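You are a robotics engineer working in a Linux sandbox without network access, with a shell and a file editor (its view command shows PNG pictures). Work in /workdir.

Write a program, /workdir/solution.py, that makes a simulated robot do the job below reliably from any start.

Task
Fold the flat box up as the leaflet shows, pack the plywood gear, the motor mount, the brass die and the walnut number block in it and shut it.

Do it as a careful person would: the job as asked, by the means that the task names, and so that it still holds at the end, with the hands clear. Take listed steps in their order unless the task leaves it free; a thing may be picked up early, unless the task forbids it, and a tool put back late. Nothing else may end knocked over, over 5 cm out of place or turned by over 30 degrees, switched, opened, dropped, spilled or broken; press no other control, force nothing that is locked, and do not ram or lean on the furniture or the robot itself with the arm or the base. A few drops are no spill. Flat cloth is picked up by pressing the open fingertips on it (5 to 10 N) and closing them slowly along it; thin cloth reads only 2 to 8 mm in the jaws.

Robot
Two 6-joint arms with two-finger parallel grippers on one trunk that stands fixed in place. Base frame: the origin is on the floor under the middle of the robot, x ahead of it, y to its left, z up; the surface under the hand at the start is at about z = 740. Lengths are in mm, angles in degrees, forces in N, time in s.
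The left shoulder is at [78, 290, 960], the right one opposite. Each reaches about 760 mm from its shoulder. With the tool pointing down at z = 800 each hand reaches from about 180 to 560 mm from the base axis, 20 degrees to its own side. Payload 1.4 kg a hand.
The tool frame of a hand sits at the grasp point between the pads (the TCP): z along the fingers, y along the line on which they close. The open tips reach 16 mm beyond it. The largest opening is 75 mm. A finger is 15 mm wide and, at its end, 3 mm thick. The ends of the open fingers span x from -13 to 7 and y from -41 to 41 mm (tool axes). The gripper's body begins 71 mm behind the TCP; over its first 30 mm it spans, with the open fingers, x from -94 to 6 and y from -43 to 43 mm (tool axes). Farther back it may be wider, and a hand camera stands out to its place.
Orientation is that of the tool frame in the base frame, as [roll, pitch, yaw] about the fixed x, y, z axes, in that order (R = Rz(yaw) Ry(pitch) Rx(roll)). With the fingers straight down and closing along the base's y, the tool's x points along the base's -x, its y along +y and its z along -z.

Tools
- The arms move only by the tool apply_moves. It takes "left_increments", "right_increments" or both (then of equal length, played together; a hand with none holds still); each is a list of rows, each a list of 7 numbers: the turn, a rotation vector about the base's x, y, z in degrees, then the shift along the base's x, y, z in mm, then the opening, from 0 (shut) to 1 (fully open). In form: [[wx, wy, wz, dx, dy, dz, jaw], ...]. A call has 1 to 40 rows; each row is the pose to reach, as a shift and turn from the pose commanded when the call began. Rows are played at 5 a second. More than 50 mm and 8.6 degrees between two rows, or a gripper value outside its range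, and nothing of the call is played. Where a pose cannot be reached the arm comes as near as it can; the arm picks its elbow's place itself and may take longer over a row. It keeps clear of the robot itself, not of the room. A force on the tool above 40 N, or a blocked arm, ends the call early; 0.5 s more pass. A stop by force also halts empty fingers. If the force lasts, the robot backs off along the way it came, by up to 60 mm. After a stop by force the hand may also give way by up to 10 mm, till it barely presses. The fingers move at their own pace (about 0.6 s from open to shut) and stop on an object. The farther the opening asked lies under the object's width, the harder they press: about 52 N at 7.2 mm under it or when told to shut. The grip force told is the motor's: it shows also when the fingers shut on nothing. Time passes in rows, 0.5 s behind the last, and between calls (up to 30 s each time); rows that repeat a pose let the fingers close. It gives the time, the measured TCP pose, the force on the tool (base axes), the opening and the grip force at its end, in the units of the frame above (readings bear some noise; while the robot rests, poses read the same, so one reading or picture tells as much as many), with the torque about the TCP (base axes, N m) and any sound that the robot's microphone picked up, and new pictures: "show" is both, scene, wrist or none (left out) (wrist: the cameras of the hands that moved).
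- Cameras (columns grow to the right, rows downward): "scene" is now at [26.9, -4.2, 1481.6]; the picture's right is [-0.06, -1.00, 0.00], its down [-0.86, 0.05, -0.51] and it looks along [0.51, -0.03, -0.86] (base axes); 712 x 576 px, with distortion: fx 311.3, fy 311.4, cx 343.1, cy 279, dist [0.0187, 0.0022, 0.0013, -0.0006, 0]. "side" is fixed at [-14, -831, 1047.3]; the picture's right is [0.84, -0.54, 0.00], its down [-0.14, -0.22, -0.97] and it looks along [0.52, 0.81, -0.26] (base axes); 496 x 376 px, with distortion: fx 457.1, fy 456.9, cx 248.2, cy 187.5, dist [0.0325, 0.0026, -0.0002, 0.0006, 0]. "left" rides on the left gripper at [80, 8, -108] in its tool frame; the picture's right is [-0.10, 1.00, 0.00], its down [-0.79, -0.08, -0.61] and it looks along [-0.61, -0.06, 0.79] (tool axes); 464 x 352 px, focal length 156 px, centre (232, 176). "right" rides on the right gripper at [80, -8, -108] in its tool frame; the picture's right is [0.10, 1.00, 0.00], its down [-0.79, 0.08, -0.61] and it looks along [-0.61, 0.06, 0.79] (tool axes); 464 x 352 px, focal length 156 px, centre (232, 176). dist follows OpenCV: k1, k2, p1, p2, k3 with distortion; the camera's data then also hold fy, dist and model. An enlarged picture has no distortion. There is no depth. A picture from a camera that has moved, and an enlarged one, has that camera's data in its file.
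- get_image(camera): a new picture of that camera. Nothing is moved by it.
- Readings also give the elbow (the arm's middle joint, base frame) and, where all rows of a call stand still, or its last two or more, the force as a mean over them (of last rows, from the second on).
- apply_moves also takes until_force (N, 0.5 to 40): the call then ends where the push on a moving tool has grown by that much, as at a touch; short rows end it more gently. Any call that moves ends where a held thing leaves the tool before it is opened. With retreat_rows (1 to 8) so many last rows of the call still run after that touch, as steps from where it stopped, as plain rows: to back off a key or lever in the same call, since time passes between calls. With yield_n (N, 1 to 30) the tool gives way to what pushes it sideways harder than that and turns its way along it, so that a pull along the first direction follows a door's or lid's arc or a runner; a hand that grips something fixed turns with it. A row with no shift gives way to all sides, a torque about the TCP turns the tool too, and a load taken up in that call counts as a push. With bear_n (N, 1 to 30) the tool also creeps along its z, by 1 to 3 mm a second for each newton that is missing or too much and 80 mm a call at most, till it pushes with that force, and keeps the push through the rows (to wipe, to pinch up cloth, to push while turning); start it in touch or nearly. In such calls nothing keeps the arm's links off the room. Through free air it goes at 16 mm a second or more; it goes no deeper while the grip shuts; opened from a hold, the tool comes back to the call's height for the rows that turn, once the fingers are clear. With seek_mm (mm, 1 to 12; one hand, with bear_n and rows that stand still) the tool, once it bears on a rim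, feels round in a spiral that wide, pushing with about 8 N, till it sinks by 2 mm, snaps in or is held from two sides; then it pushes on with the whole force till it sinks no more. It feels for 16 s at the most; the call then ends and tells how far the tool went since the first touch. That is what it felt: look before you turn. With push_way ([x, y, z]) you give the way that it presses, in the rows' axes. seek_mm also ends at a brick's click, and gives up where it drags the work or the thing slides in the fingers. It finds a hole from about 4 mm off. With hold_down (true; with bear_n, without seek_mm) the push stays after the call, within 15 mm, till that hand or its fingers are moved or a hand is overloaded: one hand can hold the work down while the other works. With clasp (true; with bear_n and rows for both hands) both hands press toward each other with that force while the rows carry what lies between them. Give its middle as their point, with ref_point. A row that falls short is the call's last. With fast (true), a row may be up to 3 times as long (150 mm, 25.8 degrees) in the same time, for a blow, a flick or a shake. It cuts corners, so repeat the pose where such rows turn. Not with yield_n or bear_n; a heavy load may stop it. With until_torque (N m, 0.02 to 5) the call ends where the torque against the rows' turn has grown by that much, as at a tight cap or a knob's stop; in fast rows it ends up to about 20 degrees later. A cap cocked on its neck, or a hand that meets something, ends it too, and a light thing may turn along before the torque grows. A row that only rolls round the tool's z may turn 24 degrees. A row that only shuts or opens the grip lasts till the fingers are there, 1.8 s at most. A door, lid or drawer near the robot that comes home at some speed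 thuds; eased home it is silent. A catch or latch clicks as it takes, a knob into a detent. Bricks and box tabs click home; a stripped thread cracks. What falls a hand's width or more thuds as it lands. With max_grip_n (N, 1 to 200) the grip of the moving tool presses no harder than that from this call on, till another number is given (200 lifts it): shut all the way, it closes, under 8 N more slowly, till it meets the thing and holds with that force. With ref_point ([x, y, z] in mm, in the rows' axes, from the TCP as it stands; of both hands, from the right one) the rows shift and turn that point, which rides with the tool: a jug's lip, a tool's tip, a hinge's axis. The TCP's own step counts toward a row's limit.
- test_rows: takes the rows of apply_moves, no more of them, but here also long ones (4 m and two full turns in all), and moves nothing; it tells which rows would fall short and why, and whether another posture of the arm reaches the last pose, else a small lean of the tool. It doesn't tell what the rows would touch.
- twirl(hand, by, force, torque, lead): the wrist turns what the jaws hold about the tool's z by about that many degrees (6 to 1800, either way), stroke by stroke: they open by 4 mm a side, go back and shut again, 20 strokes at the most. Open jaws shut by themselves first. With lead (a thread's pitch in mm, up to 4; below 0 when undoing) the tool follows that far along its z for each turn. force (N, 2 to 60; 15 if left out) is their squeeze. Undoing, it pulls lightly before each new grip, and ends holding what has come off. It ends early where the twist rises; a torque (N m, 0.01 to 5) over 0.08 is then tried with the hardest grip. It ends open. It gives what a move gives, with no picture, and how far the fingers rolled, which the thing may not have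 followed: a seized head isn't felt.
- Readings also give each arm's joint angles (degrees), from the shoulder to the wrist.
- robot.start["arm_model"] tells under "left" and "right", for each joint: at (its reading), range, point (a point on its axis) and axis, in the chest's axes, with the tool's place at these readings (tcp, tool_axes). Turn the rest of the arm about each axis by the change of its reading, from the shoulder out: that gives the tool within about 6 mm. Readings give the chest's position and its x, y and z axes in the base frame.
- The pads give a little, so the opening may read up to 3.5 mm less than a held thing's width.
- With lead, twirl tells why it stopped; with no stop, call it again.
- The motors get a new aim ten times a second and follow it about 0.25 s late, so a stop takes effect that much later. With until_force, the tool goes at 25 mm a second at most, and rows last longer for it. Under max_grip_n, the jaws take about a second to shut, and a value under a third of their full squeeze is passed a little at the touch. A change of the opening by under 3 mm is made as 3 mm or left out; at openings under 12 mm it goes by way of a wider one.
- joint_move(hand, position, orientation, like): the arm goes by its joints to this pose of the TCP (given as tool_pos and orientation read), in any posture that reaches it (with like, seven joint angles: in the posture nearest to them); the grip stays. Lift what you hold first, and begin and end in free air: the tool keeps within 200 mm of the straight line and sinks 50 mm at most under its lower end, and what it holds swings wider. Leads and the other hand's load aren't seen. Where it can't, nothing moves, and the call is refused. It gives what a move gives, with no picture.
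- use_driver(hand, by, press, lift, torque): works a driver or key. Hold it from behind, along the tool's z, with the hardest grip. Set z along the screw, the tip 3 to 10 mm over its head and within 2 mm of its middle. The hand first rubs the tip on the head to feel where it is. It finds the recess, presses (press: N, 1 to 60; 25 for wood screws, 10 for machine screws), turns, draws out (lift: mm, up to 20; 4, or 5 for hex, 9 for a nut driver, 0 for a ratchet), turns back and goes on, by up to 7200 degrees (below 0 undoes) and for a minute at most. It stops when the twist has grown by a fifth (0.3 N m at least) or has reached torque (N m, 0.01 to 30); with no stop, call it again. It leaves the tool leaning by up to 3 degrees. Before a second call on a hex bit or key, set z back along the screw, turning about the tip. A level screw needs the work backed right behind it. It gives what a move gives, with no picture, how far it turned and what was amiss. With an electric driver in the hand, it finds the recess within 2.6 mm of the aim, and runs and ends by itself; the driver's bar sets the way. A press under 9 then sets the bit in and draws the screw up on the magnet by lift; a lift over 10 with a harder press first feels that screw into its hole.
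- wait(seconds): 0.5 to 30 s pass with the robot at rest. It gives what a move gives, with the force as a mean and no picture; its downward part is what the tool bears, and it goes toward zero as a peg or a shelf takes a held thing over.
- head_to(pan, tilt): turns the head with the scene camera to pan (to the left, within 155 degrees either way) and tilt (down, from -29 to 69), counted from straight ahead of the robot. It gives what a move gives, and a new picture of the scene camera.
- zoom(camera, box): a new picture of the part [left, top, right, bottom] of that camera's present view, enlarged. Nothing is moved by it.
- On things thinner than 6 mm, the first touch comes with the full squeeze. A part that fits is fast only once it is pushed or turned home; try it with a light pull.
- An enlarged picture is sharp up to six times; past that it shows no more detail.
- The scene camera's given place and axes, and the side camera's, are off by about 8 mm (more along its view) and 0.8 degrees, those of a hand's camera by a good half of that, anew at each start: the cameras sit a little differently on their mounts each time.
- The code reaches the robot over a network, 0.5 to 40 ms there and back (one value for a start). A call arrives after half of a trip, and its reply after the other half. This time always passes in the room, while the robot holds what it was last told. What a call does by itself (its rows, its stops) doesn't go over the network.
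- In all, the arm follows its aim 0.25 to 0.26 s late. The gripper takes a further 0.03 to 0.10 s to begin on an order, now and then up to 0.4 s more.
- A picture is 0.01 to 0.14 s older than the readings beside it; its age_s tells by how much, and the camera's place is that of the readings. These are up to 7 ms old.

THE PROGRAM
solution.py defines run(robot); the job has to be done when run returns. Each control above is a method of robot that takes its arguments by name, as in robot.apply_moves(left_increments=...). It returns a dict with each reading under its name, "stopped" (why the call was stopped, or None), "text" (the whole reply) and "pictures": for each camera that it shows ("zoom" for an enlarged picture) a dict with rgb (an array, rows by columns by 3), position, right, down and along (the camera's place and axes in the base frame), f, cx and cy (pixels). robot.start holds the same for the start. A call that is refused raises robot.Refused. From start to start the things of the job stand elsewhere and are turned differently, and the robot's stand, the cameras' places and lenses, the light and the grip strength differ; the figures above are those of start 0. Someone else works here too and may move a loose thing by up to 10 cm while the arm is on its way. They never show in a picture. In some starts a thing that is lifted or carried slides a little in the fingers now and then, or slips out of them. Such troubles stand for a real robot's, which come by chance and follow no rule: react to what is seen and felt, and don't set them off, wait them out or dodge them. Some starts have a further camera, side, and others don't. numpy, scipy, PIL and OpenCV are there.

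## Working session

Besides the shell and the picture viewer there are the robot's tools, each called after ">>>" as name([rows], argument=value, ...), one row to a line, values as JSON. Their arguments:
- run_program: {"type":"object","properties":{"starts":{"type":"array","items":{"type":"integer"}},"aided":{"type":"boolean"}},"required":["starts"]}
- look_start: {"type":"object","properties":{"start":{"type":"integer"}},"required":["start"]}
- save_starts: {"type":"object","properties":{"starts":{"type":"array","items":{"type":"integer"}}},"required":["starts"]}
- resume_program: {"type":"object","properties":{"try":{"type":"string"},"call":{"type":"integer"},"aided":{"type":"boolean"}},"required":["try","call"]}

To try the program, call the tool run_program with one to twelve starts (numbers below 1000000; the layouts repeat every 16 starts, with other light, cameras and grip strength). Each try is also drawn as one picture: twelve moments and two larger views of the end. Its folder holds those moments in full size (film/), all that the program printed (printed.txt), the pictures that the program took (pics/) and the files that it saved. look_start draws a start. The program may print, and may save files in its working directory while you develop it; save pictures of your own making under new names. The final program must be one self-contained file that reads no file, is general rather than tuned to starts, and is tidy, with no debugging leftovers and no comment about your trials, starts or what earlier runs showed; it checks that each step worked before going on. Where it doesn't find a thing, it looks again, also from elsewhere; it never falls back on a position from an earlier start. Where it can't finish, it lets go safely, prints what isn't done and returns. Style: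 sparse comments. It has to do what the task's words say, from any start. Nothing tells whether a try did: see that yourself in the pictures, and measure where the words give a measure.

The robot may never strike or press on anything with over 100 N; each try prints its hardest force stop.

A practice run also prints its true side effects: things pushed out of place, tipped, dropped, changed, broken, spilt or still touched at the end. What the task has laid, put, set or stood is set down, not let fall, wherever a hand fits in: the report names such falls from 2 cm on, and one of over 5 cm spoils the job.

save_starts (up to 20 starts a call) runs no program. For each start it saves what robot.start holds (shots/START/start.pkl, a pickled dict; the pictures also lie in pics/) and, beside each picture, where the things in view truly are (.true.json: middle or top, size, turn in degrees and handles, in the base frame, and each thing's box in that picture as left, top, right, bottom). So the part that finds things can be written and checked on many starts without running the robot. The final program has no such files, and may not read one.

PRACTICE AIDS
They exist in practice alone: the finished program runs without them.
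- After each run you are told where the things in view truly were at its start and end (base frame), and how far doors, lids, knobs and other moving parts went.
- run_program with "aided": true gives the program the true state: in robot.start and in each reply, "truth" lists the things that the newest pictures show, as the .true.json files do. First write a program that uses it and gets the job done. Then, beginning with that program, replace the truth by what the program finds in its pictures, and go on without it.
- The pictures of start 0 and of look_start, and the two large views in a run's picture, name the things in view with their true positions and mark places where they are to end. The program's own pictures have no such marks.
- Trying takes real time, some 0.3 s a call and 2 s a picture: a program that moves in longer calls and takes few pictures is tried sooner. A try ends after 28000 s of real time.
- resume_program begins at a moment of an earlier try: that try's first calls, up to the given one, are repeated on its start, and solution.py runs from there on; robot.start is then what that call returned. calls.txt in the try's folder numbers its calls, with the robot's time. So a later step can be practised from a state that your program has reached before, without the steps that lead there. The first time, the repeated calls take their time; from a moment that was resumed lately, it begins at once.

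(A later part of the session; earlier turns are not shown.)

>>> run_program(starts=[39,48,49,50,51,53,56,57,60,61,63,78], aided=true)

```text
start 39: the program ran to its end; ended at 1699 s after 822 calls; force stops 1, the hardest at 40 N; side effects: none; picture: runs/078_start39/film.png
truly, at the start (base frame, mm): flat box middle [292.0, -309.0, 741.0], turned 115.0 degrees; plywood gear middle [701.0, -64.0, 749.0], turned 42.0 degrees; flat box inside top [290.0, -310.0, 743.0], turned 115.0 degrees; motor mount middle [635.0, -3.0, 748.0], turned 148.0 degrees; brass die middle [562.0, -194.0, 748.0], turned 100.0 degrees; walnut number block middle [604.0, -102.0, 749.0], turned -57.0 degrees; flat box front wall middle [389.0, -264.0, 741.0], turned to -0.0 degrees (shut 90.0, open 0.0); flat box wall top middle [415.0, -252.0, 741.0], turned to -0.0 degrees (shut 90.0, open 0.0); flat box inner wall middle [441.0, -241.0, 741.0], turned to -0.0 degrees (shut 90.0, open 0.0); flat box right front ear middle [342.0, -163.0, 741.0], turned to -0.0 degrees (shut 90.0, open 0.0); flat box right side middle [245.0, -207.0, 741.0], turned to 0.0 degrees (shut 90.0, open 0.0); flat box left front ear middle [436.0, -366.0, 741.0], turned to -0.0 degrees (shut 90.0, open 0.0); flat box left side middle [338.0, -411.0, 741.0], turned to 0.0 degrees (shut 90.0, open 0.0); flat box back wall middle [194.0, -354.0, 741.0], turned to -0.0 degrees (shut 90.0, open 0.0); flat box right back ear middle [148.0, -252.0, 741.0], turned to 0.0 degrees (shut 90.0, open 0.0); flat box left back ear middle [241.0, -456.0, 741.0], turned to 0.0 degrees (shut 90.0, open 0.0)
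truly, at the end (base frame, mm): flat box middle [389.0, -83.0, 741.0], turned 174.0 degrees; plywood gear middle [356.0, -54.0, 752.0], turned 112.0 degrees; flat box inside top [389.0, -84.0, 743.0], turned 174.0 degrees; motor mount middle [352.0, -119.0, 751.0], turned -8.0 degrees; walnut number block middle [423.0, -56.0, 752.0], turned -6.0 degrees; flat box back wall middle [380.0, -165.0, 767.0], turned to 87.6 degrees (shut 90.0, open 0.0); flat box left back ear middle [438.0, -167.0, 767.0], turned to 89.4 degrees (shut 90.0, open 0.0); flat box right back ear middle [323.0, -154.0, 767.0], turned to 89.4 degrees (shut 90.0, open 0.0); box leaflet middle [598.0, -475.0, 873.0], turned -141.0 degrees; flat box lid middle [388.0, -90.0, 792.0], turned to 93.0 degrees (shut 90.0, open 0.0); flat box left lid wing middle [469.0, -95.0, 772.0], turned to 92.5 degrees (shut 90.0, open 0.0); flat box right lid wing middle [308.0, -78.0, 772.0], turned to 92.0 degrees (shut 90.0, open 0.0); flat box left side middle [475.0, -92.0, 767.0], turned to 89.7 degrees (shut 90.0, open 0.0); flat box right side middle [303.0, -73.0, 767.0], turned to 89.7 degrees (shut 90.0, open 0.0); flat box wall top middle [398.0, -5.0, 793.0], turned to 79.4 degrees (shut 90.0, open 0.0); flat box lid flap middle [397.0, -13.0, 770.0], turned to 86.8 degrees (shut 90.0, open 0.0)
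truly, parts that move: flat box front wall turns from 90 (shut) to 0 (open) degrees: -0 at the start, -0.2 to 92.5 on the way, 89.5 at the end; flat box wall top turns from 90 (shut) to 0 (open) degrees: -0 at the start, -0.1 to 97.3 on the way, 79.4 at the end; flat box inner wall turns from 90 (shut) to 0 (open) degrees: -0 at the start, -1.2 to 112.3 on the way, 99.7 at the end; flat box right front ear turns from 90 (shut) to 0 (open) degrees: -0 at the start, -1.3 to 150.8 on the way, 89.6 at the end; flat box right side turns from 90 (shut) to 0 (open) degrees: 0 at the start, 0 to 134.9 on the way, 89.7 at the end; flat box left front ear turns from 90 (shut) to 0 (open) degrees: -0 at the start, -11.1 to 147.5 on the way, 89.6 at the end; flat box left side turns from 90 (shut) to 0 (open) degrees: 0 at the start, 0 to 141.5 on the way, 89.7 at the end; flat box back wall turns from 90 (shut) to 0 (open) degrees: -0 at the start, -0.5 to 90.5 on the way, 87.6 at the end
finished

start 48: the program ran to its end; ended at 1319 s after 619 calls; force stops 0; side effects: none; picture: runs/078_start48/film.png
truly, at the start (base frame, mm): flat box middle [368.0, -81.0, 741.0], turned 158.0 degrees; plywood gear middle [698.0, 20.0, 749.0], turned 1.0 degrees; flat box inside top [368.0, -83.0, 743.0], turned 158.0 degrees; motor mount middle [769.0, -110.0, 748.0], turned 160.0 degrees; brass die middle [742.0, 139.0, 748.0], turned -130.0 degrees; walnut number block middle [573.0, 48.0, 749.0], turned 91.0 degrees; flat box back wall middle [328.0, -181.0, 741.0], turned to -0.0 degrees (shut 90.0, open 0.0); flat box left back ear middle [432.0, -222.0, 741.0], turned to 0.0 degrees (shut 90.0, open 0.0); flat box left side middle [472.0, -123.0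, 741.0], turned to 0.0 degrees (shut 90.0, open 0.0); flat box right back ear middle [225.0, -138.0, 741.0], turned to 0.0 degrees (shut 90.0, open 0.0); flat box lid middle [290.0, -275.0, 741.0], turned to 0.0 degrees (shut 90.0, open 0.0); flat box right side middle [264.0, -39.0, 741.0], turned to 0.0 degrees (shut 90.0, open 0.0); flat box left lid wing middle [383.0, -316.0, 741.0], turned to 0.0 degrees (shut 90.0, open 0.0); flat box front wall middle [408.0, 18.0, 741.0], turned to -0.0 degrees (shut 90.0, open 0.0); flat box right lid wing middle [195.0, -240.0, 741.0], turned to 0.0 degrees (shut 90.0, open 0.0); flat box right front ear middle [305.0, 60.0, 741.0], turned to -0.0 degrees (shut 90.0, open 0.0)
truly, at the end (base frame, mm): flat box middle [382.0, -47.0, 741.0], turned 162.0 degrees; plywood gear middle [399.0, -103.0, 752.0], turned -95.0 degrees; flat box inside top [381.0, -49.0, 743.0], turned 162.0 degrees; motor mount middle [351.0, -14.0, 751.0], turned 163.0 degrees; brass die middle [335.0, -68.0, 751.0], turned 126.0 degrees; walnut number block middle [420.0, -42.0, 752.0], turned 73.0 degrees; box leaflet middle [483.0, -420.0, 873.0], turned -145.0 degrees; flat box left back ear middle [413.0, -139.0, 767.0], turned to 89.4 degrees (shut 90.0, open 0.0); flat box back wall middle [357.0, -126.0, 767.0], turned to 87.4 degrees (shut 90.0, open 0.0); flat box right back ear middle [303.0, -104.0, 767.0], turned to 89.5 degrees (shut 90.0, open 0.0); carriage middle [594.0, 233.0, 754.0], turned -124.0 degrees; flat box lid middle [379.0, -54.0, 794.0], turned to 91.1 degrees (shut 90.0, open 0.0); flat box left lid wing middle [458.0, -75.0, 775.0], turned to 92.8 degrees (shut 90.0, open 0.0); flat box left side middle [464.0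, -73.0, 767.0], turned to 89.5 degrees (shut 90.0, open 0.0); flat box wall top middle [405.0, 28.0, 793.0], turned to 80.2 degrees (shut 90.0, open 0.0); flat box right front ear middle [351.0, 45.0, 767.0], turned to 89.6 degrees (shut 90.0, open 0.0)
truly, parts that move: flat box back wall turns from 90 (shut) to 0 (open) degrees: -0 at the start, -1.5 to 90.5 on the way, 87.4 at the end; flat box left back ear turns from 90 (shut) to 0 (open) degrees: 0 at the start, -9.1 to 148.1 on the way, 89.4 at the end; flat box left side turns from 90 (shut) to 0 (open) degrees: 0 at the start, 0 to 139 on the way, 89.5 at the end; flat box right back ear turns from 90 (shut) to 0 (open) degrees: 0 at the start, -8.5 to 146.7 on the way, 89.5 at the end; flat box lid turns from 90 (shut) to 0 (open) degrees: 0 at the start, -1.4 to 92 on the way, 91.1 at the end; flat box right side turns from 90 (shut) to 0 (open) degrees: 0 at the start, 0 to 140.2 on the way, 90.3 at the end; flat box left lid wing turns from 90 (shut) to 0 (open) degrees: 0 at the start, 0 to 155.7 on the way, 92.8 at the end; flat box front wall turns from 90 (shut) to 0 (open) degrees: -0 at the start, -0.5 to 91.7 on the way, 89.5 at the end
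finished

start 49: the program ran to its end; ended at 1336 s after 611 calls; force stops 0; side effects: none; picture: runs/078_start49/film.png
truly, at the start (base frame, mm): flat box middle [308.0, 12.0, 741.0], turned 148.0 degrees; plywood gear middle [253.0, 311.0, 749.0], turned 123.0 degrees; flat box inside top [307.0, 10.0, 743.0], turned 148.0 degrees; motor mount middle [359.0, 331.0, 748.0], turned 83.0 degrees; brass die middle [296.0, 526.0, 748.0], turned 19.0 degrees; walnut number block middle [382.0, 502.0, 749.0], turned 118.0 degrees; carriage middle [255.0, 435.0, 754.0], turned -79.0 degrees; flat box back wall middle [251.0, -79.0, 741.0], turned to -0.0 degrees (shut 90.0, open 0.0); flat box right side middle [213.0, 71.0, 741.0], turned to 0.0 degrees (shut 90.0, open 0.0); flat box right back ear middle [156.0, -19.0, 741.0], turned to 0.0 degrees (shut 90.0, open 0.0); flat box left side middle [403.0, -48.0, 741.0], turned to -0.0 degrees (shut 90.0, open 0.0); flat box front wall middle [365.0, 102.0, 741.0], turned to -0.0 degrees (shut 90.0, open 0.0); flat box left back ear middle [346.0, -138.0, 741.0], turned to 0.0 degrees (shut 90.0, open 0.0); flat box right front ear middle [270.0, 162.0, 741.0], turned to -0.0 degrees (shut 90.0, open 0.0); flat box wall top middle [380.0, 127.0, 741.0], turned to -0.0 degrees (shut 90.0, open 0.0); flat box lid middle [196.0, -166.0, 741.0], turned to -0.0 degrees (shut 90.0, open 0.0)
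truly, at the end (base frame, mm): flat box middle [365.0, -44.0, 741.0], turned 176.0 degrees; plywood gear middle [327.0, -18.0, 752.0], turned -38.0 degrees; flat box inside top [365.0, -46.0, 743.0], turned 176.0 degrees; motor mount middle [394.0, -32.0, 751.0], turned -5.0 degrees; brass die middle [330.0, -89.0, 751.0], turned 166.0 degrees; walnut number block middle [395.0, -89.0, 752.0], turned -94.0 degrees; carriage middle [255.0, 435.0, 754.0], turned -79.0 degrees; flat box back wall middle [358.0, -127.0, 767.0], turned to 87.5 degrees (shut 90.0, open 0.0); flat box left back ear middle [417.0, -127.0, 767.0], turned to 89.4 degrees (shut 90.0, open 0.0); flat box right back ear middle [301.0, -118.0, 767.0], turned to 89.4 degrees (shut 90.0, open 0.0); guide rod middle [445.0, -580.0, 809.0], turned -90.0 degrees; flat box lid middle [364.0, -52.0, 792.0], turned to 92.6 degrees (shut 90.0, open 0.0); flat box left lid wing middle [446.0, -54.0, 773.0], turned to 91.2 degrees (shut 90.0, open 0.0); flat box left side middle [451.0, -51.0, 767.0], turned to 89.5 degrees (shut 90.0, open 0.0); flat box wall top middle [370.0, 34.0, 793.0], turned to 79.1 degrees (shut 90.0, open 0.0); lead screw middle [445.0, -635.0, 816.0], turned -90.0 degrees
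truly, parts that move: flat box back wall turns from 90 (shut) to 0 (open) degrees: -0 at the start, -0.1 to 90.5 on the way, 87.5 at the end; flat box right side turns from 90 (shut) to 0 (open) degrees: 0 at the start, 0 to 137.3 on the way, 89.5 at the end; flat box right back ear turns from 90 (shut) to 0 (open) degrees: 0 at the start, -5.6 to 144.9 on the way, 89.4 at the end; flat box left side turns from 90 (shut) to 0 (open) degrees: -0 at the start, -0.2 to 141.6 on the way, 89.5 at the end; flat box front wall turns from 90 (shut) to 0 (open) degrees: -0 at the start, -0.2 to 91.3 on the way, 89.6 at the end; flat box left back ear turns from 90 (shut) to 0 (open) degrees: 0 at the start, -11.5 to 148.1 on the way, 89.4 at the end; flat box right front ear turns from 90 (shut) to 0 (open) degrees: -0 at the start, -5.6 to 148.6 on the way, 89.6 at the end; flat box wall top turns from 90 (shut) to 0 (open) degrees: -0 at the start, -0.1 to 80.2 on the way, 79.1 at the end
finished

start 50: the program ran to its end; ended at 1346 s after 627 calls; force stops 1, the hardest at 40 N; side effects: none; picture: runs/078_start50/film.png
truly, at the start (base frame, mm): flat box middle [268.0, -203.0, 741.0], turned 160.0 degrees; plywood gear middle [465.0, -12.0, 749.0], turned -94.0 degrees; flat box inside top [267.0, -205.0, 743.0], turned 160.0 degrees; motor mount middle [577.0, 38.0, 748.0], turned 51.0 degrees; brass die middle [614.0, 110.0, 748.0], turned -97.0 degrees; walnut number block middle [670.0, 26.0, 749.0], turned -101.0 degrees; flat box left side middle [373.0, -242.0, 741.0], turned to 0.0 degrees (shut 90.0, open 0.0); flat box inner wall middle [325.0, -49.0, 741.0], turned to -0.0 degrees (shut 90.0, open 0.0); flat box wall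 top middle [315.0, -76.0, 741.0], turned to -0.0 degrees (shut 90.0, open 0.0); flat box front wall middle [305.0, -103.0, 741.0], turned to -0.0 degrees (shut 90.0, open 0.0); flat box left front ear middle [410.0, -141.0, 741.0], turned to -0.0 degrees (shut 90.0, open 0.0); flat box left back ear middle [336.0, -342.0, 741.0], turned to 0.0 degrees (shut 90.0, open 0.0); flat box back wall middle [231.0, -304.0, 741.0], turned to -0.0 degrees (shut 90.0, open 0.0); carriage middle [523.0, 163.0, 754.0], turned -124.0 degrees; flat box right front ear middle [200.0, -64.0, 741.0], turned to -0.0 degrees (shut 90.0, open 0.0); flat box right side middle [163.0, -164.0, 741.0], turned to 0.0 degrees (shut 90.0, open 0.0)
truly, at the end (base frame, mm): flat box middle [399.0, -86.0, 741.0], turned 160.0 degrees; plywood gear middle [419.0, -133.0, 752.0], turned -131.0 degrees; flat box inside top [399.0, -88.0, 743.0], turned 160.0 degrees; motor mount middle [432.0, -80.0, 751.0], turned -21.0 degrees; brass die middle [370.0, -53.0, 751.0], turned 136.0 degrees; walnut number block middle [351.0, -107.0, 752.0], turned 70.0 degrees; box leaflet middle [525.0, -404.0, 873.0], turned -127.0 degrees; flat box left back ear middle [427.0, -180.0, 767.0], turned to 89.4 degrees (shut 90.0, open 0.0); flat box back wall middle [371.0, -164.0, 767.0], turned to 87.5 degrees (shut 90.0, open 0.0); flat box right back ear middle [318.0, -140.0, 767.0], turned to 89.4 degrees (shut 90.0, open 0.0); flat box lid middle [397.0, -93.0, 794.0], turned to 91.6 degrees (shut 90.0, open 0.0); carriage middle [523.0, 163.0, 754.0], turned -124.0 degrees; flat box left lid wing middle [474.0, -118.0, 774.0], turned to 94.2 degrees (shut 90.0, open 0.0); flat box left side middle [481.0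, -116.0, 767.0], turned to 89.5 degrees (shut 90.0, open 0.0); flat box right lid wing middle [321.0, -61.0, 774.0], turned to 89.8 degrees (shut 90.0, open 0.0); flat box right side middle [318.0, -56.0, 767.0], turned to 89.5 degrees (shut 90.0, open 0.0)
truly, parts that move: flat box left side turns from 90 (shut) to 0 (open) degrees: 0 at the start, 0 to 141.7 on the way, 89.5 at the end; flat box inner wall turns from 90 (shut) to 0 (open) degrees: -0 at the start, -0.4 to 122.4 on the way, 99.5 at the end; flat box wall top turns from 90 (shut) to 0 (open) degrees: -0 at the start, -0.1 to 80.2 on the way, 79.6 at the end; flat box front wall turns from 90 (shut) to 0 (open) degrees: -0 at the start, -0.2 to 90.9 on the way, 89.5 at the end; flat box left front ear turns from 90 (shut) to 0 (open) degrees: -0 at the start, -11.6 to 147.7 on the way, 89.6 at the end; flat box left back ear turns from 90 (shut) to 0 (open) degrees: 0 at the start, -11.8 to 144 on the way, 89.4 at the end; flat box back wall turns from 90 (shut) to 0 (open) degrees: -0 at the start, -0.9 to 90.5 on the way, 87.5 at the end; flat box right front ear turns from 90 (shut) to 0 (open) degrees: -0 at the start, -2.7 to 149.1 on the way, 89.6 at the end
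finished

start 51: the program ran to its end; ended at 1161 s after 547 calls; force stops 0; side effects: none; picture: runs/078_start51/film.png
truly, at the start (base frame, mm): flat box middle [339.0, -207.0, 741.0], turned 147.0 degrees; plywood gear middle [324.0, 53.0, 749.0], turned 179.0 degrees; flat box inside top [338.0, -208.0, 743.0], turned 147.0 degrees; motor mount middle [415.0, 25.0, 748.0], turned -49.0 degrees; brass die middle [557.0, -60.0, 748.0], turned -3.0 degrees; walnut number block middle [527.0, 32.0, 749.0], turned 70.0 degrees; flat box back wall middle [280.0, -296.0, 741.0], turned to -0.0 degrees (shut 90.0, open 0.0); flat box right front ear middle [305.0, -55.0, 741.0], turned to -0.0 degrees (shut 90.0, open 0.0); flat box right side middle [245.0, -145.0, 741.0], turned to 0.0 degrees (shut 90.0, open 0.0); flat box left side middle [433.0, -268.0, 741.0], turned to 0.0 degrees (shut 90.0, open 0.0); flat box right back ear middle [187.0, -234.0, 741.0], turned to 0.0 degrees (shut 90.0, open 0.0); flat box front wall middle [398.0, -117.0, 741.0], turned to -0.0 degrees (shut 90.0, open 0.0); flat box left back ear middle [374.0, -357.0, 741.0], turned to 0.0 degrees (shut 90.0, open 0.0); flat box wall top middle [414.0, -93.0, 741.0], turned to -0.0 degrees (shut 90.0, open 0.0); flat box left front ear middle [492.0, -178.0, 741.0], turned to -0.0 degrees (shut 90.0, open 0.0); flat box lid middle [224.0, -382.0, 741.0], turned to 0.0 degrees (shut 90.0, open 0.0)
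truly, at the end (base frame, mm): flat box middle [409.0, -147.0, 741.0], turned 149.0 degrees; plywood gear middle [268.0, -593.0, 749.0], turned 74.0 degrees; flat box inside top [408.0, -148.0, 743.0], turned 149.0 degrees; motor mount middle [538.0, -156.0, 748.0], turned 70.0 degrees; brass die middle [272.0, 2.0, 748.0], turned 111.0 degrees; walnut number block middle [554.0, 83.0, 749.0], turned 160.0 degrees; flat box left back ear middle [422.0, -248.0, 771.0], turned to 85.5 degrees (shut 90.0, open 0.0); box leaflet middle [525.0, -443.0, 873.0], turned -128.0 degrees; flat box left lid wing middle [388.0, -381.0, 742.0], turned to 0.3 degrees (shut 90.0, open 0.0); flat box lid middle [302.0, -327.0, 742.0], turned to -0.0 degrees (shut 90.0, open 0.0); flat box back wall middle [355.0, -239.0, 742.0], turned to 0.0 degrees (shut 90.0, open 0.0); flat box right back ear middle [313.0, -185.0, 771.0], turned to 81.8 degrees (shut 90.0, open 0.0); flat box left side middle [487.0, -193.0, 767.0], turned to 80.5 degrees (shut 90.0, open 0.0); flat box lid flap middle [253.0, -410.0, 742.0], turned to 0.0 degrees (shut 90.0, open 0.0); flat box right lid wing middle [213.0, -278.0, 742.0], turned to 0.2 degrees (shut 90.0, open 0.0); flat box right side middle [331.0, -100.0, 767.0], turned to 80.3 degrees (shut 90.0, open 0.0)
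truly, parts that move: flat box back wall turns from 90 (shut) to 0 (open) degrees: -0 at the start, -0.1 to 0.3 on the way, 0 at the end; flat box right front ear turns from 90 (shut) to 0 (open) degrees: -0 at the start, -3 to 147.3 on the way, 84.8 at the end; flat box right side turns from 90 (shut) to 0 (open) degrees: 0 at the start, 0 to 135.9 on the way, 80.3 at the end; flat box left side turns from 90 (shut) to 0 (open) degrees: 0 at the start, 0 to 135.6 on the way, 80.5 at the end; flat box right back ear turns from 90 (shut) to 0 (open) degrees: 0 at the start, -2.9 to 143 on the way, 81.8 at the end; flat box front wall turns from 90 (shut) to 0 (open) degrees: -0 at the start, -0.4 to 0.4 on the way, 0.1 at the end; flat box left back ear turns from 90 (shut) to 0 (open) degrees: 0 at the start, -2.3 to 147.7 on the way, 85.5 at the end; flat box wall top turns from 90 (shut) to 0 (open) degrees: -0 at the start, -0.1 to 36.9 on the way, 13.5 at the end
trouble the motor mount can not be brought to its place

start 53: the program ran to its end; ended at 1596 s after 708 calls; force stops 1, the hardest at 42 N; side effects: none; picture: runs/078_start53/film.png
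truly, at the start (base frame, mm): flat box middle [392.0, -136.0, 741.0], turned 124.0 degrees; plywood gear middle [508.0, 93.0, 749.0], turned 35.0 degrees; flat box inside top [390.0, -137.0, 743.0], turned 124.0 degrees; motor mount middle [684.0, 187.0, 748.0], turned 57.0 degrees; brass die middle [739.0, 56.0, 748.0], turned -24.0 degrees; walnut number block middle [600.0, 122.0, 749.0], turned 131.0 degrees; flat box right front ear middle [419.0, 17.0, 741.0], turned to -0.0 degrees (shut 90.0, open 0.0); flat box back wall middle [302.0, -195.0, 741.0], turned to -0.0 degrees (shut 90.0, open 0.0); flat box right back ear middle [241.0, -102.0, 741.0], turned to 0.0 degrees (shut 90.0, open 0.0); carriage middle [559.0, 198.0, 754.0], turned -124.0 degrees; flat box right side middle [329.0, -43.0, 741.0], turned to 0.0 degrees (shut 90.0, open 0.0); flat box lid middle [218.0, -252.0, 741.0], turned to 0.0 degrees (shut 90.0, open 0.0); flat box right lid wing middle [159.0, -169.0, 741.0], turned to 0.0 degrees (shut 90.0, open 0.0); flat box left back ear middle [365.0, -288.0, 741.0], turned to 0.0 degrees (shut 90.0, open 0.0); flat box left side middle [454.0, -229.0, 741.0], turned to 0.0 degrees (shut 90.0, open 0.0); flat box left lid wing middle [271.0, -338.0, 741.0], turned to 0.0 degrees (shut 90.0, open 0.0)
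truly, at the end (base frame, mm): flat box middle [388.0, -22.0, 741.0], turned 163.0 degrees; plywood gear middle [494.0, 235.0, 749.0], turned 59.0 degrees; flat box inside top [387.0, -23.0, 743.0], turned 163.0 degrees; motor mount middle [658.0, 195.0, 748.0], turned 57.0 degrees; brass die middle [436.0, 154.0, 748.0], turned -98.0 degrees; walnut number block middle [600.0, 122.0, 749.0], turned 131.0 degrees; flat box lid flap middle [316.0, -264.0, 853.0], turned to 72.2 degrees (shut 90.0, open 0.0); flat box left lid wing middle [412.0, -224.0, 808.0], turned to 93.3 degrees (shut 90.0, open 0.0); flat box lid middle [332.0, -209.0, 789.0], turned to 28.8 degrees (shut 90.0, open 0.0); box leaflet middle [551.0, -368.0, 873.0], turned -144.0 degrees; flat box right lid wing middle [256.0, -178.0, 808.0], turned to 89.1 degrees (shut 90.0, open 0.0); flat box left back ear middle [421.0, -118.0, 768.0], turned to 80.8 degrees (shut 90.0, open 0.0); flat box back wall middle [357.0, -124.0, 744.0], turned to 5.5 degrees (shut 90.0, open 0.0); carriage middle [559.0, 198.0, 754.0], turned -124.0 degrees; flat box right back ear middle [310.0, -82.0, 767.0], turned to 85.6 degrees (shut 90.0, open 0.0); flat box wall top middle [410.0, 54.0, 793.0], turned to 78.2 degrees (shut 90.0, open 0.0)
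truly, parts that move: flat box right front ear turns from 90 (shut) to 0 (open) degrees: -0 at the start, -8.2 to 144.4 on the way, 89.6 at the end; flat box back wall turns from 90 (shut) to 0 (open) degrees: -0 at the start, -0.7 to 28.2 on the way, 5.5 at the end; flat box right back ear turns from 90 (shut) to 0 (open) degrees: 0 at the start, -8.5 to 146.9 on the way, 85.6 at the end; flat box right side turns from 90 (shut) to 0 (open) degrees: 0 at the start, 0 to 140.2 on the way, 90.8 at the end; flat box lid turns from 90 (shut) to 0 (open) degrees: 0 at the start, -0.3 to 41.7 on the way, 28.8 at the end; flat box right lid wing turns from 90 (shut) to 0 (open) degrees: 0 at the start, 0 to 150.4 on the way, 89.1 at the end; flat box left back ear turns from 90 (shut) to 0 (open) degrees: 0 at the start, -9.9 to 146.2 on the way, 80.8 at the end; flat box left side turns from 90 (shut) to 0 (open) degrees: 0 at the start, 0 to 140.9 on the way, 88.6 at the end
trouble the back does not come right

start 56: the program ran to its end; ended at 1276 s after 572 calls; force stops 1, the hardest at 40 N; side effects: none; picture: runs/078_start56/film.png
truly, at the start (base frame, mm): flat box middle [261.0, 62.0, 741.0], turned -172.0 degrees; plywood gear middle [343.0, 376.0, 749.0], turned -27.0 degrees; flat box inside top [262.0, 61.0, 743.0], turned -172.0 degrees; motor mount middle [551.0, 526.0, 748.0], turned 84.0 degrees; brass die middle [356.0, 568.0, 748.0], turned -124.0 degrees; walnut number block middle [534.0, 392.0, 749.0], turned -13.0 degrees; flat box inner wall middle [239.0, 225.0, 741.0], turned to -0.0 degrees (shut 90.0, open 0.0); flat box back wall middle [276.0, -44.0, 741.0], turned to -0.0 degrees (shut 90.0, open 0.0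); flat box wall top middle [243.0, 197.0, 741.0], turned to -0.0 degrees (shut 90.0, open 0.0); flat box left side middle [372.0, 77.0, 741.0], turned to 0.0 degrees (shut 90.0, open 0.0); flat box right side middle [150.0, 47.0, 741.0], turned to -0.0 degrees (shut 90.0, open 0.0); flat box front wall middle [247.0, 169.0, 741.0], turned to -0.0 degrees (shut 90.0, open 0.0); flat box left back ear middle [387.0, -28.0, 741.0], turned to 0.0 degrees (shut 90.0, open 0.0); flat box right back ear middle [165.0, -59.0, 741.0], turned to 0.0 degrees (shut 90.0, open 0.0); flat box left front ear middle [358.0, 184.0, 741.0], turned to -0.0 degrees (shut 90.0, open 0.0); flat box right front ear middle [136.0, 154.0, 741.0], turned to -0.0 degrees (shut 90.0, open 0.0)
truly, at the end (base frame, mm): flat box middle [373.0, -53.0, 741.0], turned 171.0 degrees; plywood gear middle [339.0, -29.0, 752.0], turned 134.0 degrees; flat box inside top [373.0, -55.0, 743.0], turned 171.0 degrees; motor mount middle [326.0, -82.0, 751.0], turned -99.0 degrees; brass die middle [407.0, -39.0, 751.0], turned 38.0 degrees; walnut number block middle [401.0, -103.0, 752.0], turned -10.0 degrees; guide rod middle [445.0, -530.0, 809.0], turned -90.0 degrees; flat box left back ear middle [419.0, -140.0, 767.0], turned to 89.4 degrees (shut 90.0, open 0.0); flat box back wall middle [360.0, -135.0, 767.0], turned to 87.5 degrees (shut 90.0, open 0.0); carriage middle [255.0, 485.0, 754.0], turned -79.0 degrees; lead screw middle [445.0, -585.0, 816.0], turned -90.0 degrees; flat box right back ear middle [304.0, -122.0, 767.0], turned to 89.4 degrees (shut 90.0, open 0.0); flat box lid middle [372.0, -60.0, 794.0], turned to 91.3 degrees (shut 90.0, open 0.0); flat box left lid wing middle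 [451.0, -69.0, 775.0], turned to 97.8 degrees (shut 90.0, open 0.0); flat box left side middle [459.0, -67.0, 767.0], turned to 89.5 degrees (shut 90.0, open 0.0); guide rod middle [445.0, -640.0, 809.0], turned -90.0 degrees
truly, parts that move: flat box inner wall turns from 90 (shut) to 0 (open) degrees: -0 at the start, -0.1 to 124.1 on the way, 99.4 at the end; flat box back wall turns from 90 (shut) to 0 (open) degrees: -0 at the start, -0.6 to 90.5 on the way, 87.5 at the end; flat box wall top turns from 90 (shut) to 0 (open) degrees: -0 at the start, -0.1 to 80.3 on the way, 79.7 at the end; flat box left side turns from 90 (shut) to 0 (open) degrees: 0 at the start, 0 to 136.8 on the way, 89.5 at the end; flat box right side turns from 90 (shut) to 0 (open) degrees: -0 at the start, -0 to 135.5 on the way, 88.7 at the end; flat box front wall turns from 90 (shut) to 0 (open) degrees: -0 at the start, -0.1 to 93.4 on the way, 89.5 at the end; flat box left back ear turns from 90 (shut) to 0 (open) degrees: 0 at the start, -4.6 to 146.5 on the way, 89.4 at the end; flat box right back ear turns from 90 (shut) to 0 (open) degrees: 0 at the start, -2.3 to 146.5 on the way, 89.4 at the end
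finished

start 57: the program ran to its end; ended at 1519 s after 699 calls; force stops 1, the hardest at 40 N; side effects: none; picture: runs/078_start57/film.png
truly, at the start (base frame, mm): flat box middle [325.0, -293.0, 741.0], turned 150.0 degrees; plywood gear middle [581.0, -71.0, 749.0], turned -157.0 degrees; flat box inside top [324.0, -294.0, 743.0], turned 150.0 degrees; motor mount middle [381.0, 7.0, 748.0], turned 97.0 degrees; brass die middle [502.0, -111.0, 748.0], turned -49.0 degrees; walnut number block middle [472.0, -35.0, 749.0], turned 153.0 degrees; flat box right front ear middle [280.0, -144.0, 741.0], turned to -0.0 degrees (shut 90.0, open 0.0); flat box right side middle [227.0, -237.0, 741.0], turned to 0.0 degrees (shut 90.0, open 0.0); flat box inner wall middle [406.0, -150.0, 741.0], turned to -0.0 degrees (shut 90.0, open 0.0); flat box front wall middle [378.0, -199.0, 741.0], turned to -0.0 degrees (shut 90.0, open 0.0); flat box wall top middle [392.0, -174.0, 741.0], turned to -0.0 degrees (shut 90.0, open 0.0); flat box back wall middle [272.0, -386.0, 741.0], turned to -0.0 degrees (shut 90.0, open 0.0); flat box right back ear middle [175.0, -330.0, 741.0], turned to 0.0 degrees (shut 90.0, open 0.0); flat box left side middle [422.0, -348.0, 741.0], turned to 0.0 degrees (shut 90.0, open 0.0); flat box left front ear middle [475.0, -254.0, 741.0], turned to -0.0 degrees (shut 90.0, open 0.0); flat box left back ear middle [370.0, -441.0, 741.0], turned to 0.0 degrees (shut 90.0, open 0.0)
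truly, at the end (base frame, mm): flat box middle [399.0, -86.0, 741.0], turned 178.0 degrees; plywood gear middle [366.0, -60.0, 752.0], turned -159.0 degrees; flat box inside top [399.0, -87.0, 743.0], turned 178.0 degrees; motor mount middle [431.0, -121.0, 751.0], turned 88.0 degrees; brass die middle [364.0, -124.0, 751.0], turned -105.0 degrees; walnut number block middle [509.0, -254.0, 749.0], turned -118.0 degrees; flat box lid flap middle [392.0, -299.0, 902.0], turned to 80.8 degrees (shut 90.0, open 0.0); flat box lid middle [393.0, -258.0, 830.0], turned to 5.1 degrees (shut 90.0, open 0.0); flat box right lid wing middle [312.0, -244.0, 846.0], turned to 92.0 degrees (shut 90.0, open 0.0); flat box left lid wing middle [476.0, -249.0, 846.0], turned to 89.0 degrees (shut 90.0, open 0.0); flat box back wall middle [396.0, -186.0, 758.0], turned to 41.2 degrees (shut 90.0, open 0.0); flat box right back ear middle [339.0, -164.0, 767.0], turned to 86.5 degrees (shut 90.0, open 0.0); box leaflet middle [529.0, -495.0, 873.0], turned -122.0 degrees; flat box left back ear middle [455.0, -168.0, 768.0], turned to 84.8 degrees (shut 90.0, open 0.0); flat box right side middle [313.0, -83.0, 767.0], turned to 90.1 degrees (shut 90.0, open 0.0); flat box left side middle [486.0, -88.0, 767.0], turned to 88.6 degrees (shut 90.0, open 0.0)
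truly, parts that move: flat box right front ear turns from 90 (shut) to 0 (open) degrees: -0 at the start, -7.2 to 144.5 on the way, 89.6 at the end; flat box right side turns from 90 (shut) to 0 (open) degrees: 0 at the start, 0 to 139.7 on the way, 90.1 at the end; flat box inner wall turns from 90 (shut) to 0 (open) degrees: -0 at the start, -0.9 to 121.2 on the way, 99.8 at the end; flat box front wall turns from 90 (shut) to 0 (open) degrees: -0 at the start, -1 to 92.4 on the way, 89.6 at the end; flat box wall top turns from 90 (shut) to 0 (open) degrees: -0 at the start, -0.3 to 80.1 on the way, 79.3 at the end; flat box back wall turns from 90 (shut) to 0 (open) degrees: -0 at the start, -1.1 to 44.2 on the way, 41.2 at the end; flat box right back ear turns from 90 (shut) to 0 (open) degrees: 0 at the start, -7.4 to 149.8 on the way, 86.5 at the end; flat box left side turns from 90 (shut) to 0 (open) degrees: 0 at the start, 0 to 140.9 on the way, 88.6 at the end
trouble the walnut number block can not be reached

start 60: the program ran to its end; ended at 1347 s after 609 calls; force stops 2, the hardest at 40 N; side effects: none; picture: runs/078_start60/film.png
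truly, at the start (base frame, mm): flat box middle [261.0, -146.0, 741.0], turned 138.0 degrees; plywood gear middle [512.0, -19.0, 749.0], turned 159.0 degrees; flat box inside top [260.0, -147.0, 743.0], turned 138.0 degrees; motor mount middle [647.0, 228.0, 748.0], turned -50.0 degrees; brass die middle [655.0, 27.0, 748.0], turned 125.0 degrees; walnut number block middle [381.0, 106.0, 749.0], turned 80.0 degrees; flat box left side middle [345.0, -220.0, 741.0], turned to 0.0 degrees (shut 90.0, open 0.0); flat box front wall middle [332.0, -65.0, 741.0], turned to -0.0 degrees (shut 90.0, open 0.0); flat box left front ear middle [416.0, -139.0, 741.0], turned to -0.0 degrees (shut 90.0, open 0.0); flat box wall top middle [352.0, -44.0, 741.0], turned to -0.0 degrees (shut 90.0, open 0.0); flat box back wall middle [190.0, -226.0, 741.0], turned to -0.0 degrees (shut 90.0, open 0.0); flat box inner wall middle [370.0, -22.0, 741.0], turned to -0.0 degrees (shut 90.0, open 0.0); flat box right side middle [177.0, -71.0, 741.0], turned to 0.0 degrees (shut 90.0, open 0.0); flat box left back ear middle [274.0, -300.0, 741.0], turned to 0.0 degrees (shut 90.0, open 0.0); flat box right front ear middle [249.0, 9.0, 741.0], turned to -0.0 degrees (shut 90.0, open 0.0); flat box lid middle [123.0, -302.0, 741.0], turned to 0.0 degrees (shut 90.0, open 0.0)
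truly, at the end (base frame, mm): flat box middle [405.0, -23.0, 741.0], turned 165.0 degrees; plywood gear middle [378.0, 8.0, 752.0], turned -109.0 degrees; flat box inside top [405.0, -25.0, 743.0], turned 165.0 degrees; motor mount middle [599.0, 267.0, 748.0], turned -50.0 degrees; brass die middle [448.0, -15.0, 751.0], turned 76.0 degrees; walnut number block middle [436.0, -71.0, 752.0], turned -17.0 degrees; flat box lid flap middle [349.0, -225.0, 906.0], turned to 70.1 degrees (shut 90.0, open 0.0); flat box left lid wing middle [441.0, -198.0, 844.0], turned to 92.6 degrees (shut 90.0, open 0.0); flat box lid middle [359.0, -189.0, 829.0], turned to 18.4 degrees (shut 90.0, open 0.0); box leaflet middle [446.0, -495.0, 873.0], turned -132.0 degrees; flat box right lid wing middle [285.0, -155.0, 844.0], turned to 93.5 degrees (shut 90.0, open 0.0); flat box left back ear middle [440.0, -118.0, 768.0], turned to 83.3 degrees (shut 90.0, open 0.0); flat box back wall middle [378.0, -123.0, 755.0], turned to 32.8 degrees (shut 90.0, open 0.0); carriage middle [523.0, 163.0, 754.0], turned -124.0 degrees; flat box right back ear middle [328.0, -84.0, 767.0], turned to 87.3 degrees (shut 90.0, open 0.0); flat box wall top middle [426.0, 52.0, 793.0], turned to 79.3 degrees (shut 90.0, open 0.0)
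truly, parts that move: flat box left side turns from 90 (shut) to 0 (open) degrees: 0 at the start, 0 to 140.8 on the way, 88.6 at the end; flat box front wall turns from 90 (shut) to 0 (open) degrees: -0 at the start, -0.3 to 93 on the way, 89.6 at the end; flat box left front ear turns from 90 (shut) to 0 (open) degrees: -0 at the start, -9.5 to 138.7 on the way, 89.9 at the end; flat box wall top turns from 90 (shut) to 0 (open) degrees: -0 at the start, -0.1 to 79.9 on the way, 79.3 at the end; flat box back wall turns from 90 (shut) to 0 (open) degrees: -0 at the start, -0.3 to 32.8 on the way, 32.8 at the end; flat box inner wall turns from 90 (shut) to 0 (open) degrees: -0 at the start, -0 to 123.3 on the way, 99.7 at the end; flat box right side turns from 90 (shut) to 0 (open) degrees: 0 at the start, 0 to 135.8 on the way, 90.1 at the end; flat box left back ear turns from 90 (shut) to 0 (open) degrees: 0 at the start, -9.7 to 144.2 on the way, 83.3 at the end
trouble the motor mount can not be reached

start 61: the program ran to its end; ended at 1546 s after 732 calls; force stops 1, the hardest at 40 N; side effects: none; picture: runs/078_start61/film.png
truly, at the start (base frame, mm): flat box middle [333.0, -137.0, 741.0], turned 116.0 degrees; plywood gear middle [600.0, -73.0, 749.0], turned 159.0 degrees; flat box inside top [331.0, -138.0, 743.0], turned 116.0 degrees; motor mount middle [658.0, 96.0, 748.0], turned -154.0 degrees; brass die middle [707.0, -123.0, 748.0], turned -127.0 degrees; walnut number block middle [432.0, 135.0, 749.0], turned 156.0 degrees; flat box left side middle [382.0, -238.0, 741.0], turned to 0.0 degrees (shut 90.0, open 0.0); flat box front wall middle [429.0, -90.0, 741.0], turned to -0.0 degrees (shut 90.0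, open 0.0); flat box wall top middle [455.0, -77.0, 741.0], turned to -0.0 degrees (shut 90.0, open 0.0); flat box back wall middle [237.0, -184.0, 741.0], turned to -0.0 degrees (shut 90.0, open 0.0); flat box left front ear middle [479.0, -190.0, 741.0], turned to -0.0 degrees (shut 90.0, open 0.0); flat box right side middle [284.0, -36.0, 741.0], turned to 0.0 degrees (shut 90.0, open 0.0); flat box left back ear middle [286.0, -284.0, 741.0], turned to 0.0 degrees (shut 90.0, open 0.0); flat box inner wall middle [481.0, -65.0, 741.0], turned to -0.0 degrees (shut 90.0, open 0.0); flat box right front ear middle [380.0, 11.0, 741.0], turned to -0.0 degrees (shut 90.0, open 0.0); flat box right back ear middle [188.0, -83.0, 741.0], turned to 0.0 degrees (shut 90.0, open 0.0)
truly, at the end (base frame, mm): flat box middle [395.0, -14.0, 741.0], turned 165.0 degrees; plywood gear middle [348.0, -37.0, 752.0], turned 10.0 degrees; flat box inside top [395.0, -16.0, 743.0], turned 165.0 degrees; motor mount middle [433.0, -5.0, 751.0], turned 164.0 degrees; brass die middle [414.0, -54.0, 751.0], turned -26.0 degrees; walnut number block middle [365.0, 17.0, 752.0], turned 165.0 degrees; box leaflet middle [504.0, -398.0, 873.0], turned -141.0 degrees; flat box left back ear middle [431.0, -105.0, 767.0], turned to 89.4 degrees (shut 90.0, open 0.0); flat box back wall middle [374.0, -94.0, 767.0], turned to 87.5 degrees (shut 90.0, open 0.0); flat box wall top middle [415.0, 62.0, 793.0], turned to 84.6 degrees (shut 90.0, open 0.0); flat box right front ear middle [360.0, 76.0, 767.0], turned to 89.6 degrees (shut 90.0, open 0.0); carriage middle [594.0, 233.0, 754.0], turned -124.0 degrees; flat box right back ear middle [319.0, -75.0, 767.0], turned to 89.4 degrees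 (shut 90.0, open 0.0); flat box front wall middle [416.0, 65.0, 767.0], turned to 89.5 degrees (shut 90.0, open 0.0); flat box lid flap middle [413.0, 54.0, 773.0], turned to 87.8 degrees (shut 90.0, open 0.0); flat box inner wall middle [414.0, 58.0, 768.0], turned to 94.6 degrees (shut 90.0, open 0.0)
truly, parts that move: flat box left side turns from 90 (shut) to 0 (open) degrees: 0 at the start, 0 to 141.7 on the way, 89.6 at the end; flat box front wall turns from 90 (shut) to 0 (open) degrees: -0 at the start, -0.9 to 91.4 on the way, 89.5 at the end; flat box wall top turns from 90 (shut) to 0 (open) degrees: -0 at the start, -0 to 93.7 on the way, 84.6 at the end; flat box back wall turns from 90 (shut) to 0 (open) degrees: -0 at the start, -0.4 to 90.5 on the way, 87.5 at the end; flat box left front ear turns from 90 (shut) to 0 (open) degrees: -0 at the start, -11.6 to 146.1 on the way, 89.6 at the end; flat box right side turns from 90 (shut) to 0 (open) degrees: 0 at the start, 0 to 140.8 on the way, 89 at the end; flat box left back ear turns from 90 (shut) to 0 (open) degrees: 0 at the start, -11.9 to 141.5 on the way, 89.4 at the end; flat box inner wall turns from 90 (shut) to 0 (open) degrees: -0 at the start, -0.6 to 110.1 on the way, 94.6 at the end
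finished

start 63: the program ran to its end; ended at 1331 s after 632 calls; force stops 0; side effects: none; picture: runs/078_start63/film.png
truly, at the start (base frame, mm): flat box middle [345.0, -180.0, 741.0], turned 112.0 degrees; plywood gear middle [511.0, 93.0, 749.0], turned -29.0 degrees; flat box inside top [344.0, -181.0, 743.0], turned 112.0 degrees; motor mount middle [609.0, -89.0, 748.0], turned 149.0 degrees; brass die middle [656.0, -37.0, 748.0], turned 114.0 degrees; walnut number block middle [710.0, 95.0, 749.0], turned 30.0 degrees; flat box right side middle [303.0, -76.0, 741.0], turned to 0.0 degrees (shut 90.0, open 0.0); flat box right back ear middle [204.0, -116.0, 741.0], turned to 0.0 degrees (shut 90.0, open 0.0); flat box back wall middle [246.0, -220.0, 741.0], turned to -0.0 degrees (shut 90.0, open 0.0); flat box right front ear middle [403.0, -36.0, 741.0], turned to -0.0 degrees (shut 90.0, open 0.0); flat box front wall middle [445.0, -140.0, 741.0], turned to -0.0 degrees (shut 90.0, open 0.0); flat box left side middle [387.0, -284.0, 741.0], turned to 0.0 degrees (shut 90.0, open 0.0); flat box wall top middle [471.0, -129.0, 741.0], turned to -0.0 degrees (shut 90.0, open 0.0); flat box left back ear middle [288.0, -324.0, 741.0], turned to 0.0 degrees (shut 90.0, open 0.0); flat box right lid wing middle [110.0, -165.0, 741.0], turned to 0.0 degrees (shut 90.0, open 0.0); flat box lid middle [151.0, -258.0, 741.0], turned to 0.0 degrees (shut 90.0, open 0.0)
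truly, at the end (base frame, mm): flat box middle [401.0, -83.0, 741.0], turned 165.0 degrees; plywood gear middle [369.0, -56.0, 752.0], turned -59.0 degrees; flat box inside top [400.0, -85.0, 743.0], turned 165.0 degrees; motor mount middle [424.0, -131.0, 751.0], turned 75.0 degrees; brass die middle [441.0, -72.0, 751.0], turned 61.0 degrees; walnut number block middle [354.0, -114.0, 752.0], turned -16.0 degrees; box leaflet middle [541.0, -462.0, 873.0], turned -139.0 degrees; flat box back wall middle [380.0, -164.0, 767.0], turned to 87.4 degrees (shut 90.0, open 0.0); flat box left back ear middle [437.0, -174.0, 767.0], turned to 89.4 degrees (shut 90.0, open 0.0); flat box right back ear middle [325.0, -145.0, 767.0], turned to 89.4 degrees (shut 90.0, open 0.0); flat box lid middle [399.0, -90.0, 794.0], turned to 91.4 degrees (shut 90.0, open 0.0); flat box left lid wing middle [478.0, -107.0, 774.0], turned to 94.0 degrees (shut 90.0, open 0.0); flat box left side middle [485.0, -105.0, 767.0], turned to 89.5 degrees (shut 90.0, open 0.0); flat box right lid wing middle [320.0, -66.0, 774.0], turned to 88.8 degrees (shut 90.0, open 0.0); flat box right side middle [317.0, -62.0, 767.0], turned to 89.5 degrees (shut 90.0, open 0.0); carriage middle [594.0, 163.0, 754.0], turned -124.0 degrees
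truly, parts that move: flat box right side turns from 90 (shut) to 0 (open) degrees: 0 at the start, 0 to 141.1 on the way, 89.5 at the end; flat box right back ear turns from 90 (shut) to 0 (open) degrees: 0 at the start, -10.5 to 141.7 on the way, 89.4 at the end; flat box back wall turns from 90 (shut) to 0 (open) degrees: -0 at the start, -0.4 to 90.5 on the way, 87.4 at the end; flat box right front ear turns from 90 (shut) to 0 (open) degrees: -0 at the start, -10.3 to 145.4 on the way, 89.6 at the end; flat box front wall turns from 90 (shut) to 0 (open) degrees: -0 at the start, -1.1 to 91.1 on the way, 89.5 at the end; flat box left side turns from 90 (shut) to 0 (open) degrees: 0 at the start, 0 to 141.4 on the way, 89.5 at the end; flat box wall top turns from 90 (shut) to 0 (open) degrees: -0 at the start, -0.1 to 80.5 on the way, 79.6 at the end; flat box left back ear turns from 90 (shut) to 0 (open) degrees: 0 at the start, -11.2 to 147.2 on the way, 89.4 at the end
finished

start 78: the program ran to its end; ended at 1339 s after 614 calls; force stops 1, the hardest at 40 N; side effects: none; picture: runs/078_start78/film.png
truly, at the start (base frame, mm): flat box middle [325.0, -154.0, 741.0], turned 123.0 degrees; plywood gear middle [702.0, 154.0, 749.0], turned 101.0 degrees; flat box inside top [324.0, -155.0, 743.0], turned 123.0 degrees; motor mount middle [558.0, -33.0, 748.0], turned 109.0 degrees; brass die middle [504.0, 60.0, 748.0], turned 18.0 degrees; walnut number block middle [713.0, -9.0, 749.0], turned 27.0 degrees; flat box right front ear middle [354.0, -2.0, 741.0], turned to -0.0 degrees (shut 90.0, open 0.0); flat box back wall middle [236.0, -213.0, 741.0], turned to -0.0 degrees (shut 90.0, open 0.0); flat box right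 side middle [264.0, -60.0, 741.0], turned to -0.0 degrees (shut 90.0, open 0.0); flat box right back ear middle [175.0, -119.0, 741.0], turned to 0.0 degrees (shut 90.0, open 0.0); flat box left side middle [387.0, -248.0, 741.0], turned to 0.0 degrees (shut 90.0, open 0.0); flat box front wall middle [415.0, -96.0, 741.0], turned to -0.0 degrees (shut 90.0, open 0.0); flat box left back ear middle [297.0, -307.0, 741.0], turned to 0.0 degrees (shut 90.0, open 0.0); flat box wall top middle [439.0, -80.0, 741.0], turned to -0.0 degrees (shut 90.0, open 0.0); flat box lid middle [150.0, -269.0, 741.0], turned to -0.0 degrees (shut 90.0, open 0.0); flat box inner wall middle [463.0, -64.0, 741.0], turned to -0.0 degrees (shut 90.0, open 0.0)
truly, at the end (base frame, mm): flat box middle [398.0, -88.0, 741.0], turned 165.0 degrees; plywood gear middle [436.0, -77.0, 752.0], turned 43.0 degrees; flat box inside top [398.0, -90.0, 743.0], turned 165.0 degrees; motor mount middle [422.0, -132.0, 751.0], turned 75.0 degrees; brass die middle [354.0, -109.0, 751.0], turned -165.0 degrees; walnut number block middle [376.0, -58.0, 752.0], turned -15.0 degrees; flat box back wall middle [377.0, -168.0, 767.0], turned to 87.4 degrees (shut 90.0, open 0.0); flat box left back ear middle [434.0, -179.0, 767.0], turned to 89.4 degrees (shut 90.0, open 0.0); flat box right back ear middle [322.0, -149.0, 767.0], turned to 89.4 degrees (shut 90.0, open 0.0); box leaflet middle [613.0, -401.0, 873.0], turned -134.0 degrees; flat box lid middle [396.0, -95.0, 794.0], turned to 91.2 degrees (shut 90.0, open 0.0); flat box left lid wing middle [475.0, -112.0, 775.0], turned to 93.2 degrees (shut 90.0, open 0.0); flat box left side middle [482.0, -110.0, 767.0], turned to 89.5 degrees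 (shut 90.0, open 0.0); flat box right lid wing middle [318.0, -71.0, 775.0], turned to 90.9 degrees (shut 90.0, open 0.0); flat box right side middle [314.0, -66.0, 767.0], turned to 89.5 degrees (shut 90.0, open 0.0); carriage middle [594.0, 163.0, 754.0], turned -124.0 degrees
truly, parts that move: flat box right front ear turns from 90 (shut) to 0 (open) degrees: -0 at the start, -9.2 to 148.1 on the way, 89.6 at the end; flat box back wall turns from 90 (shut) to 0 (open) degrees: -0 at the start, -0.8 to 90.5 on the way, 87.4 at the end; flat box right side turns from 90 (shut) to 0 (open) degrees: -0 at the start, -0 to 140.6 on the way, 89.5 at the end; flat box right back ear turns from 90 (shut) to 0 (open) degrees: 0 at the start, -9.4 to 145.1 on the way, 89.4 at the end; flat box left side turns from 90 (shut) to 0 (open) degrees: 0 at the start, 0 to 140.7 on the way, 89.5 at the end; flat box front wall turns from 90 (shut) to 0 (open) degrees: -0 at the start, -0.4 to 92.1 on the way, 89.5 at the end; flat box left back ear turns from 90 (shut) to 0 (open) degrees: 0 at the start, -12.6 to 149.1 on the way, 89.4 at the end; flat box wall top turns from 90 (shut) to 0 (open) degrees: -0 at the start, -0.1 to 80.3 on the way, 79.5 at the end
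finished
```

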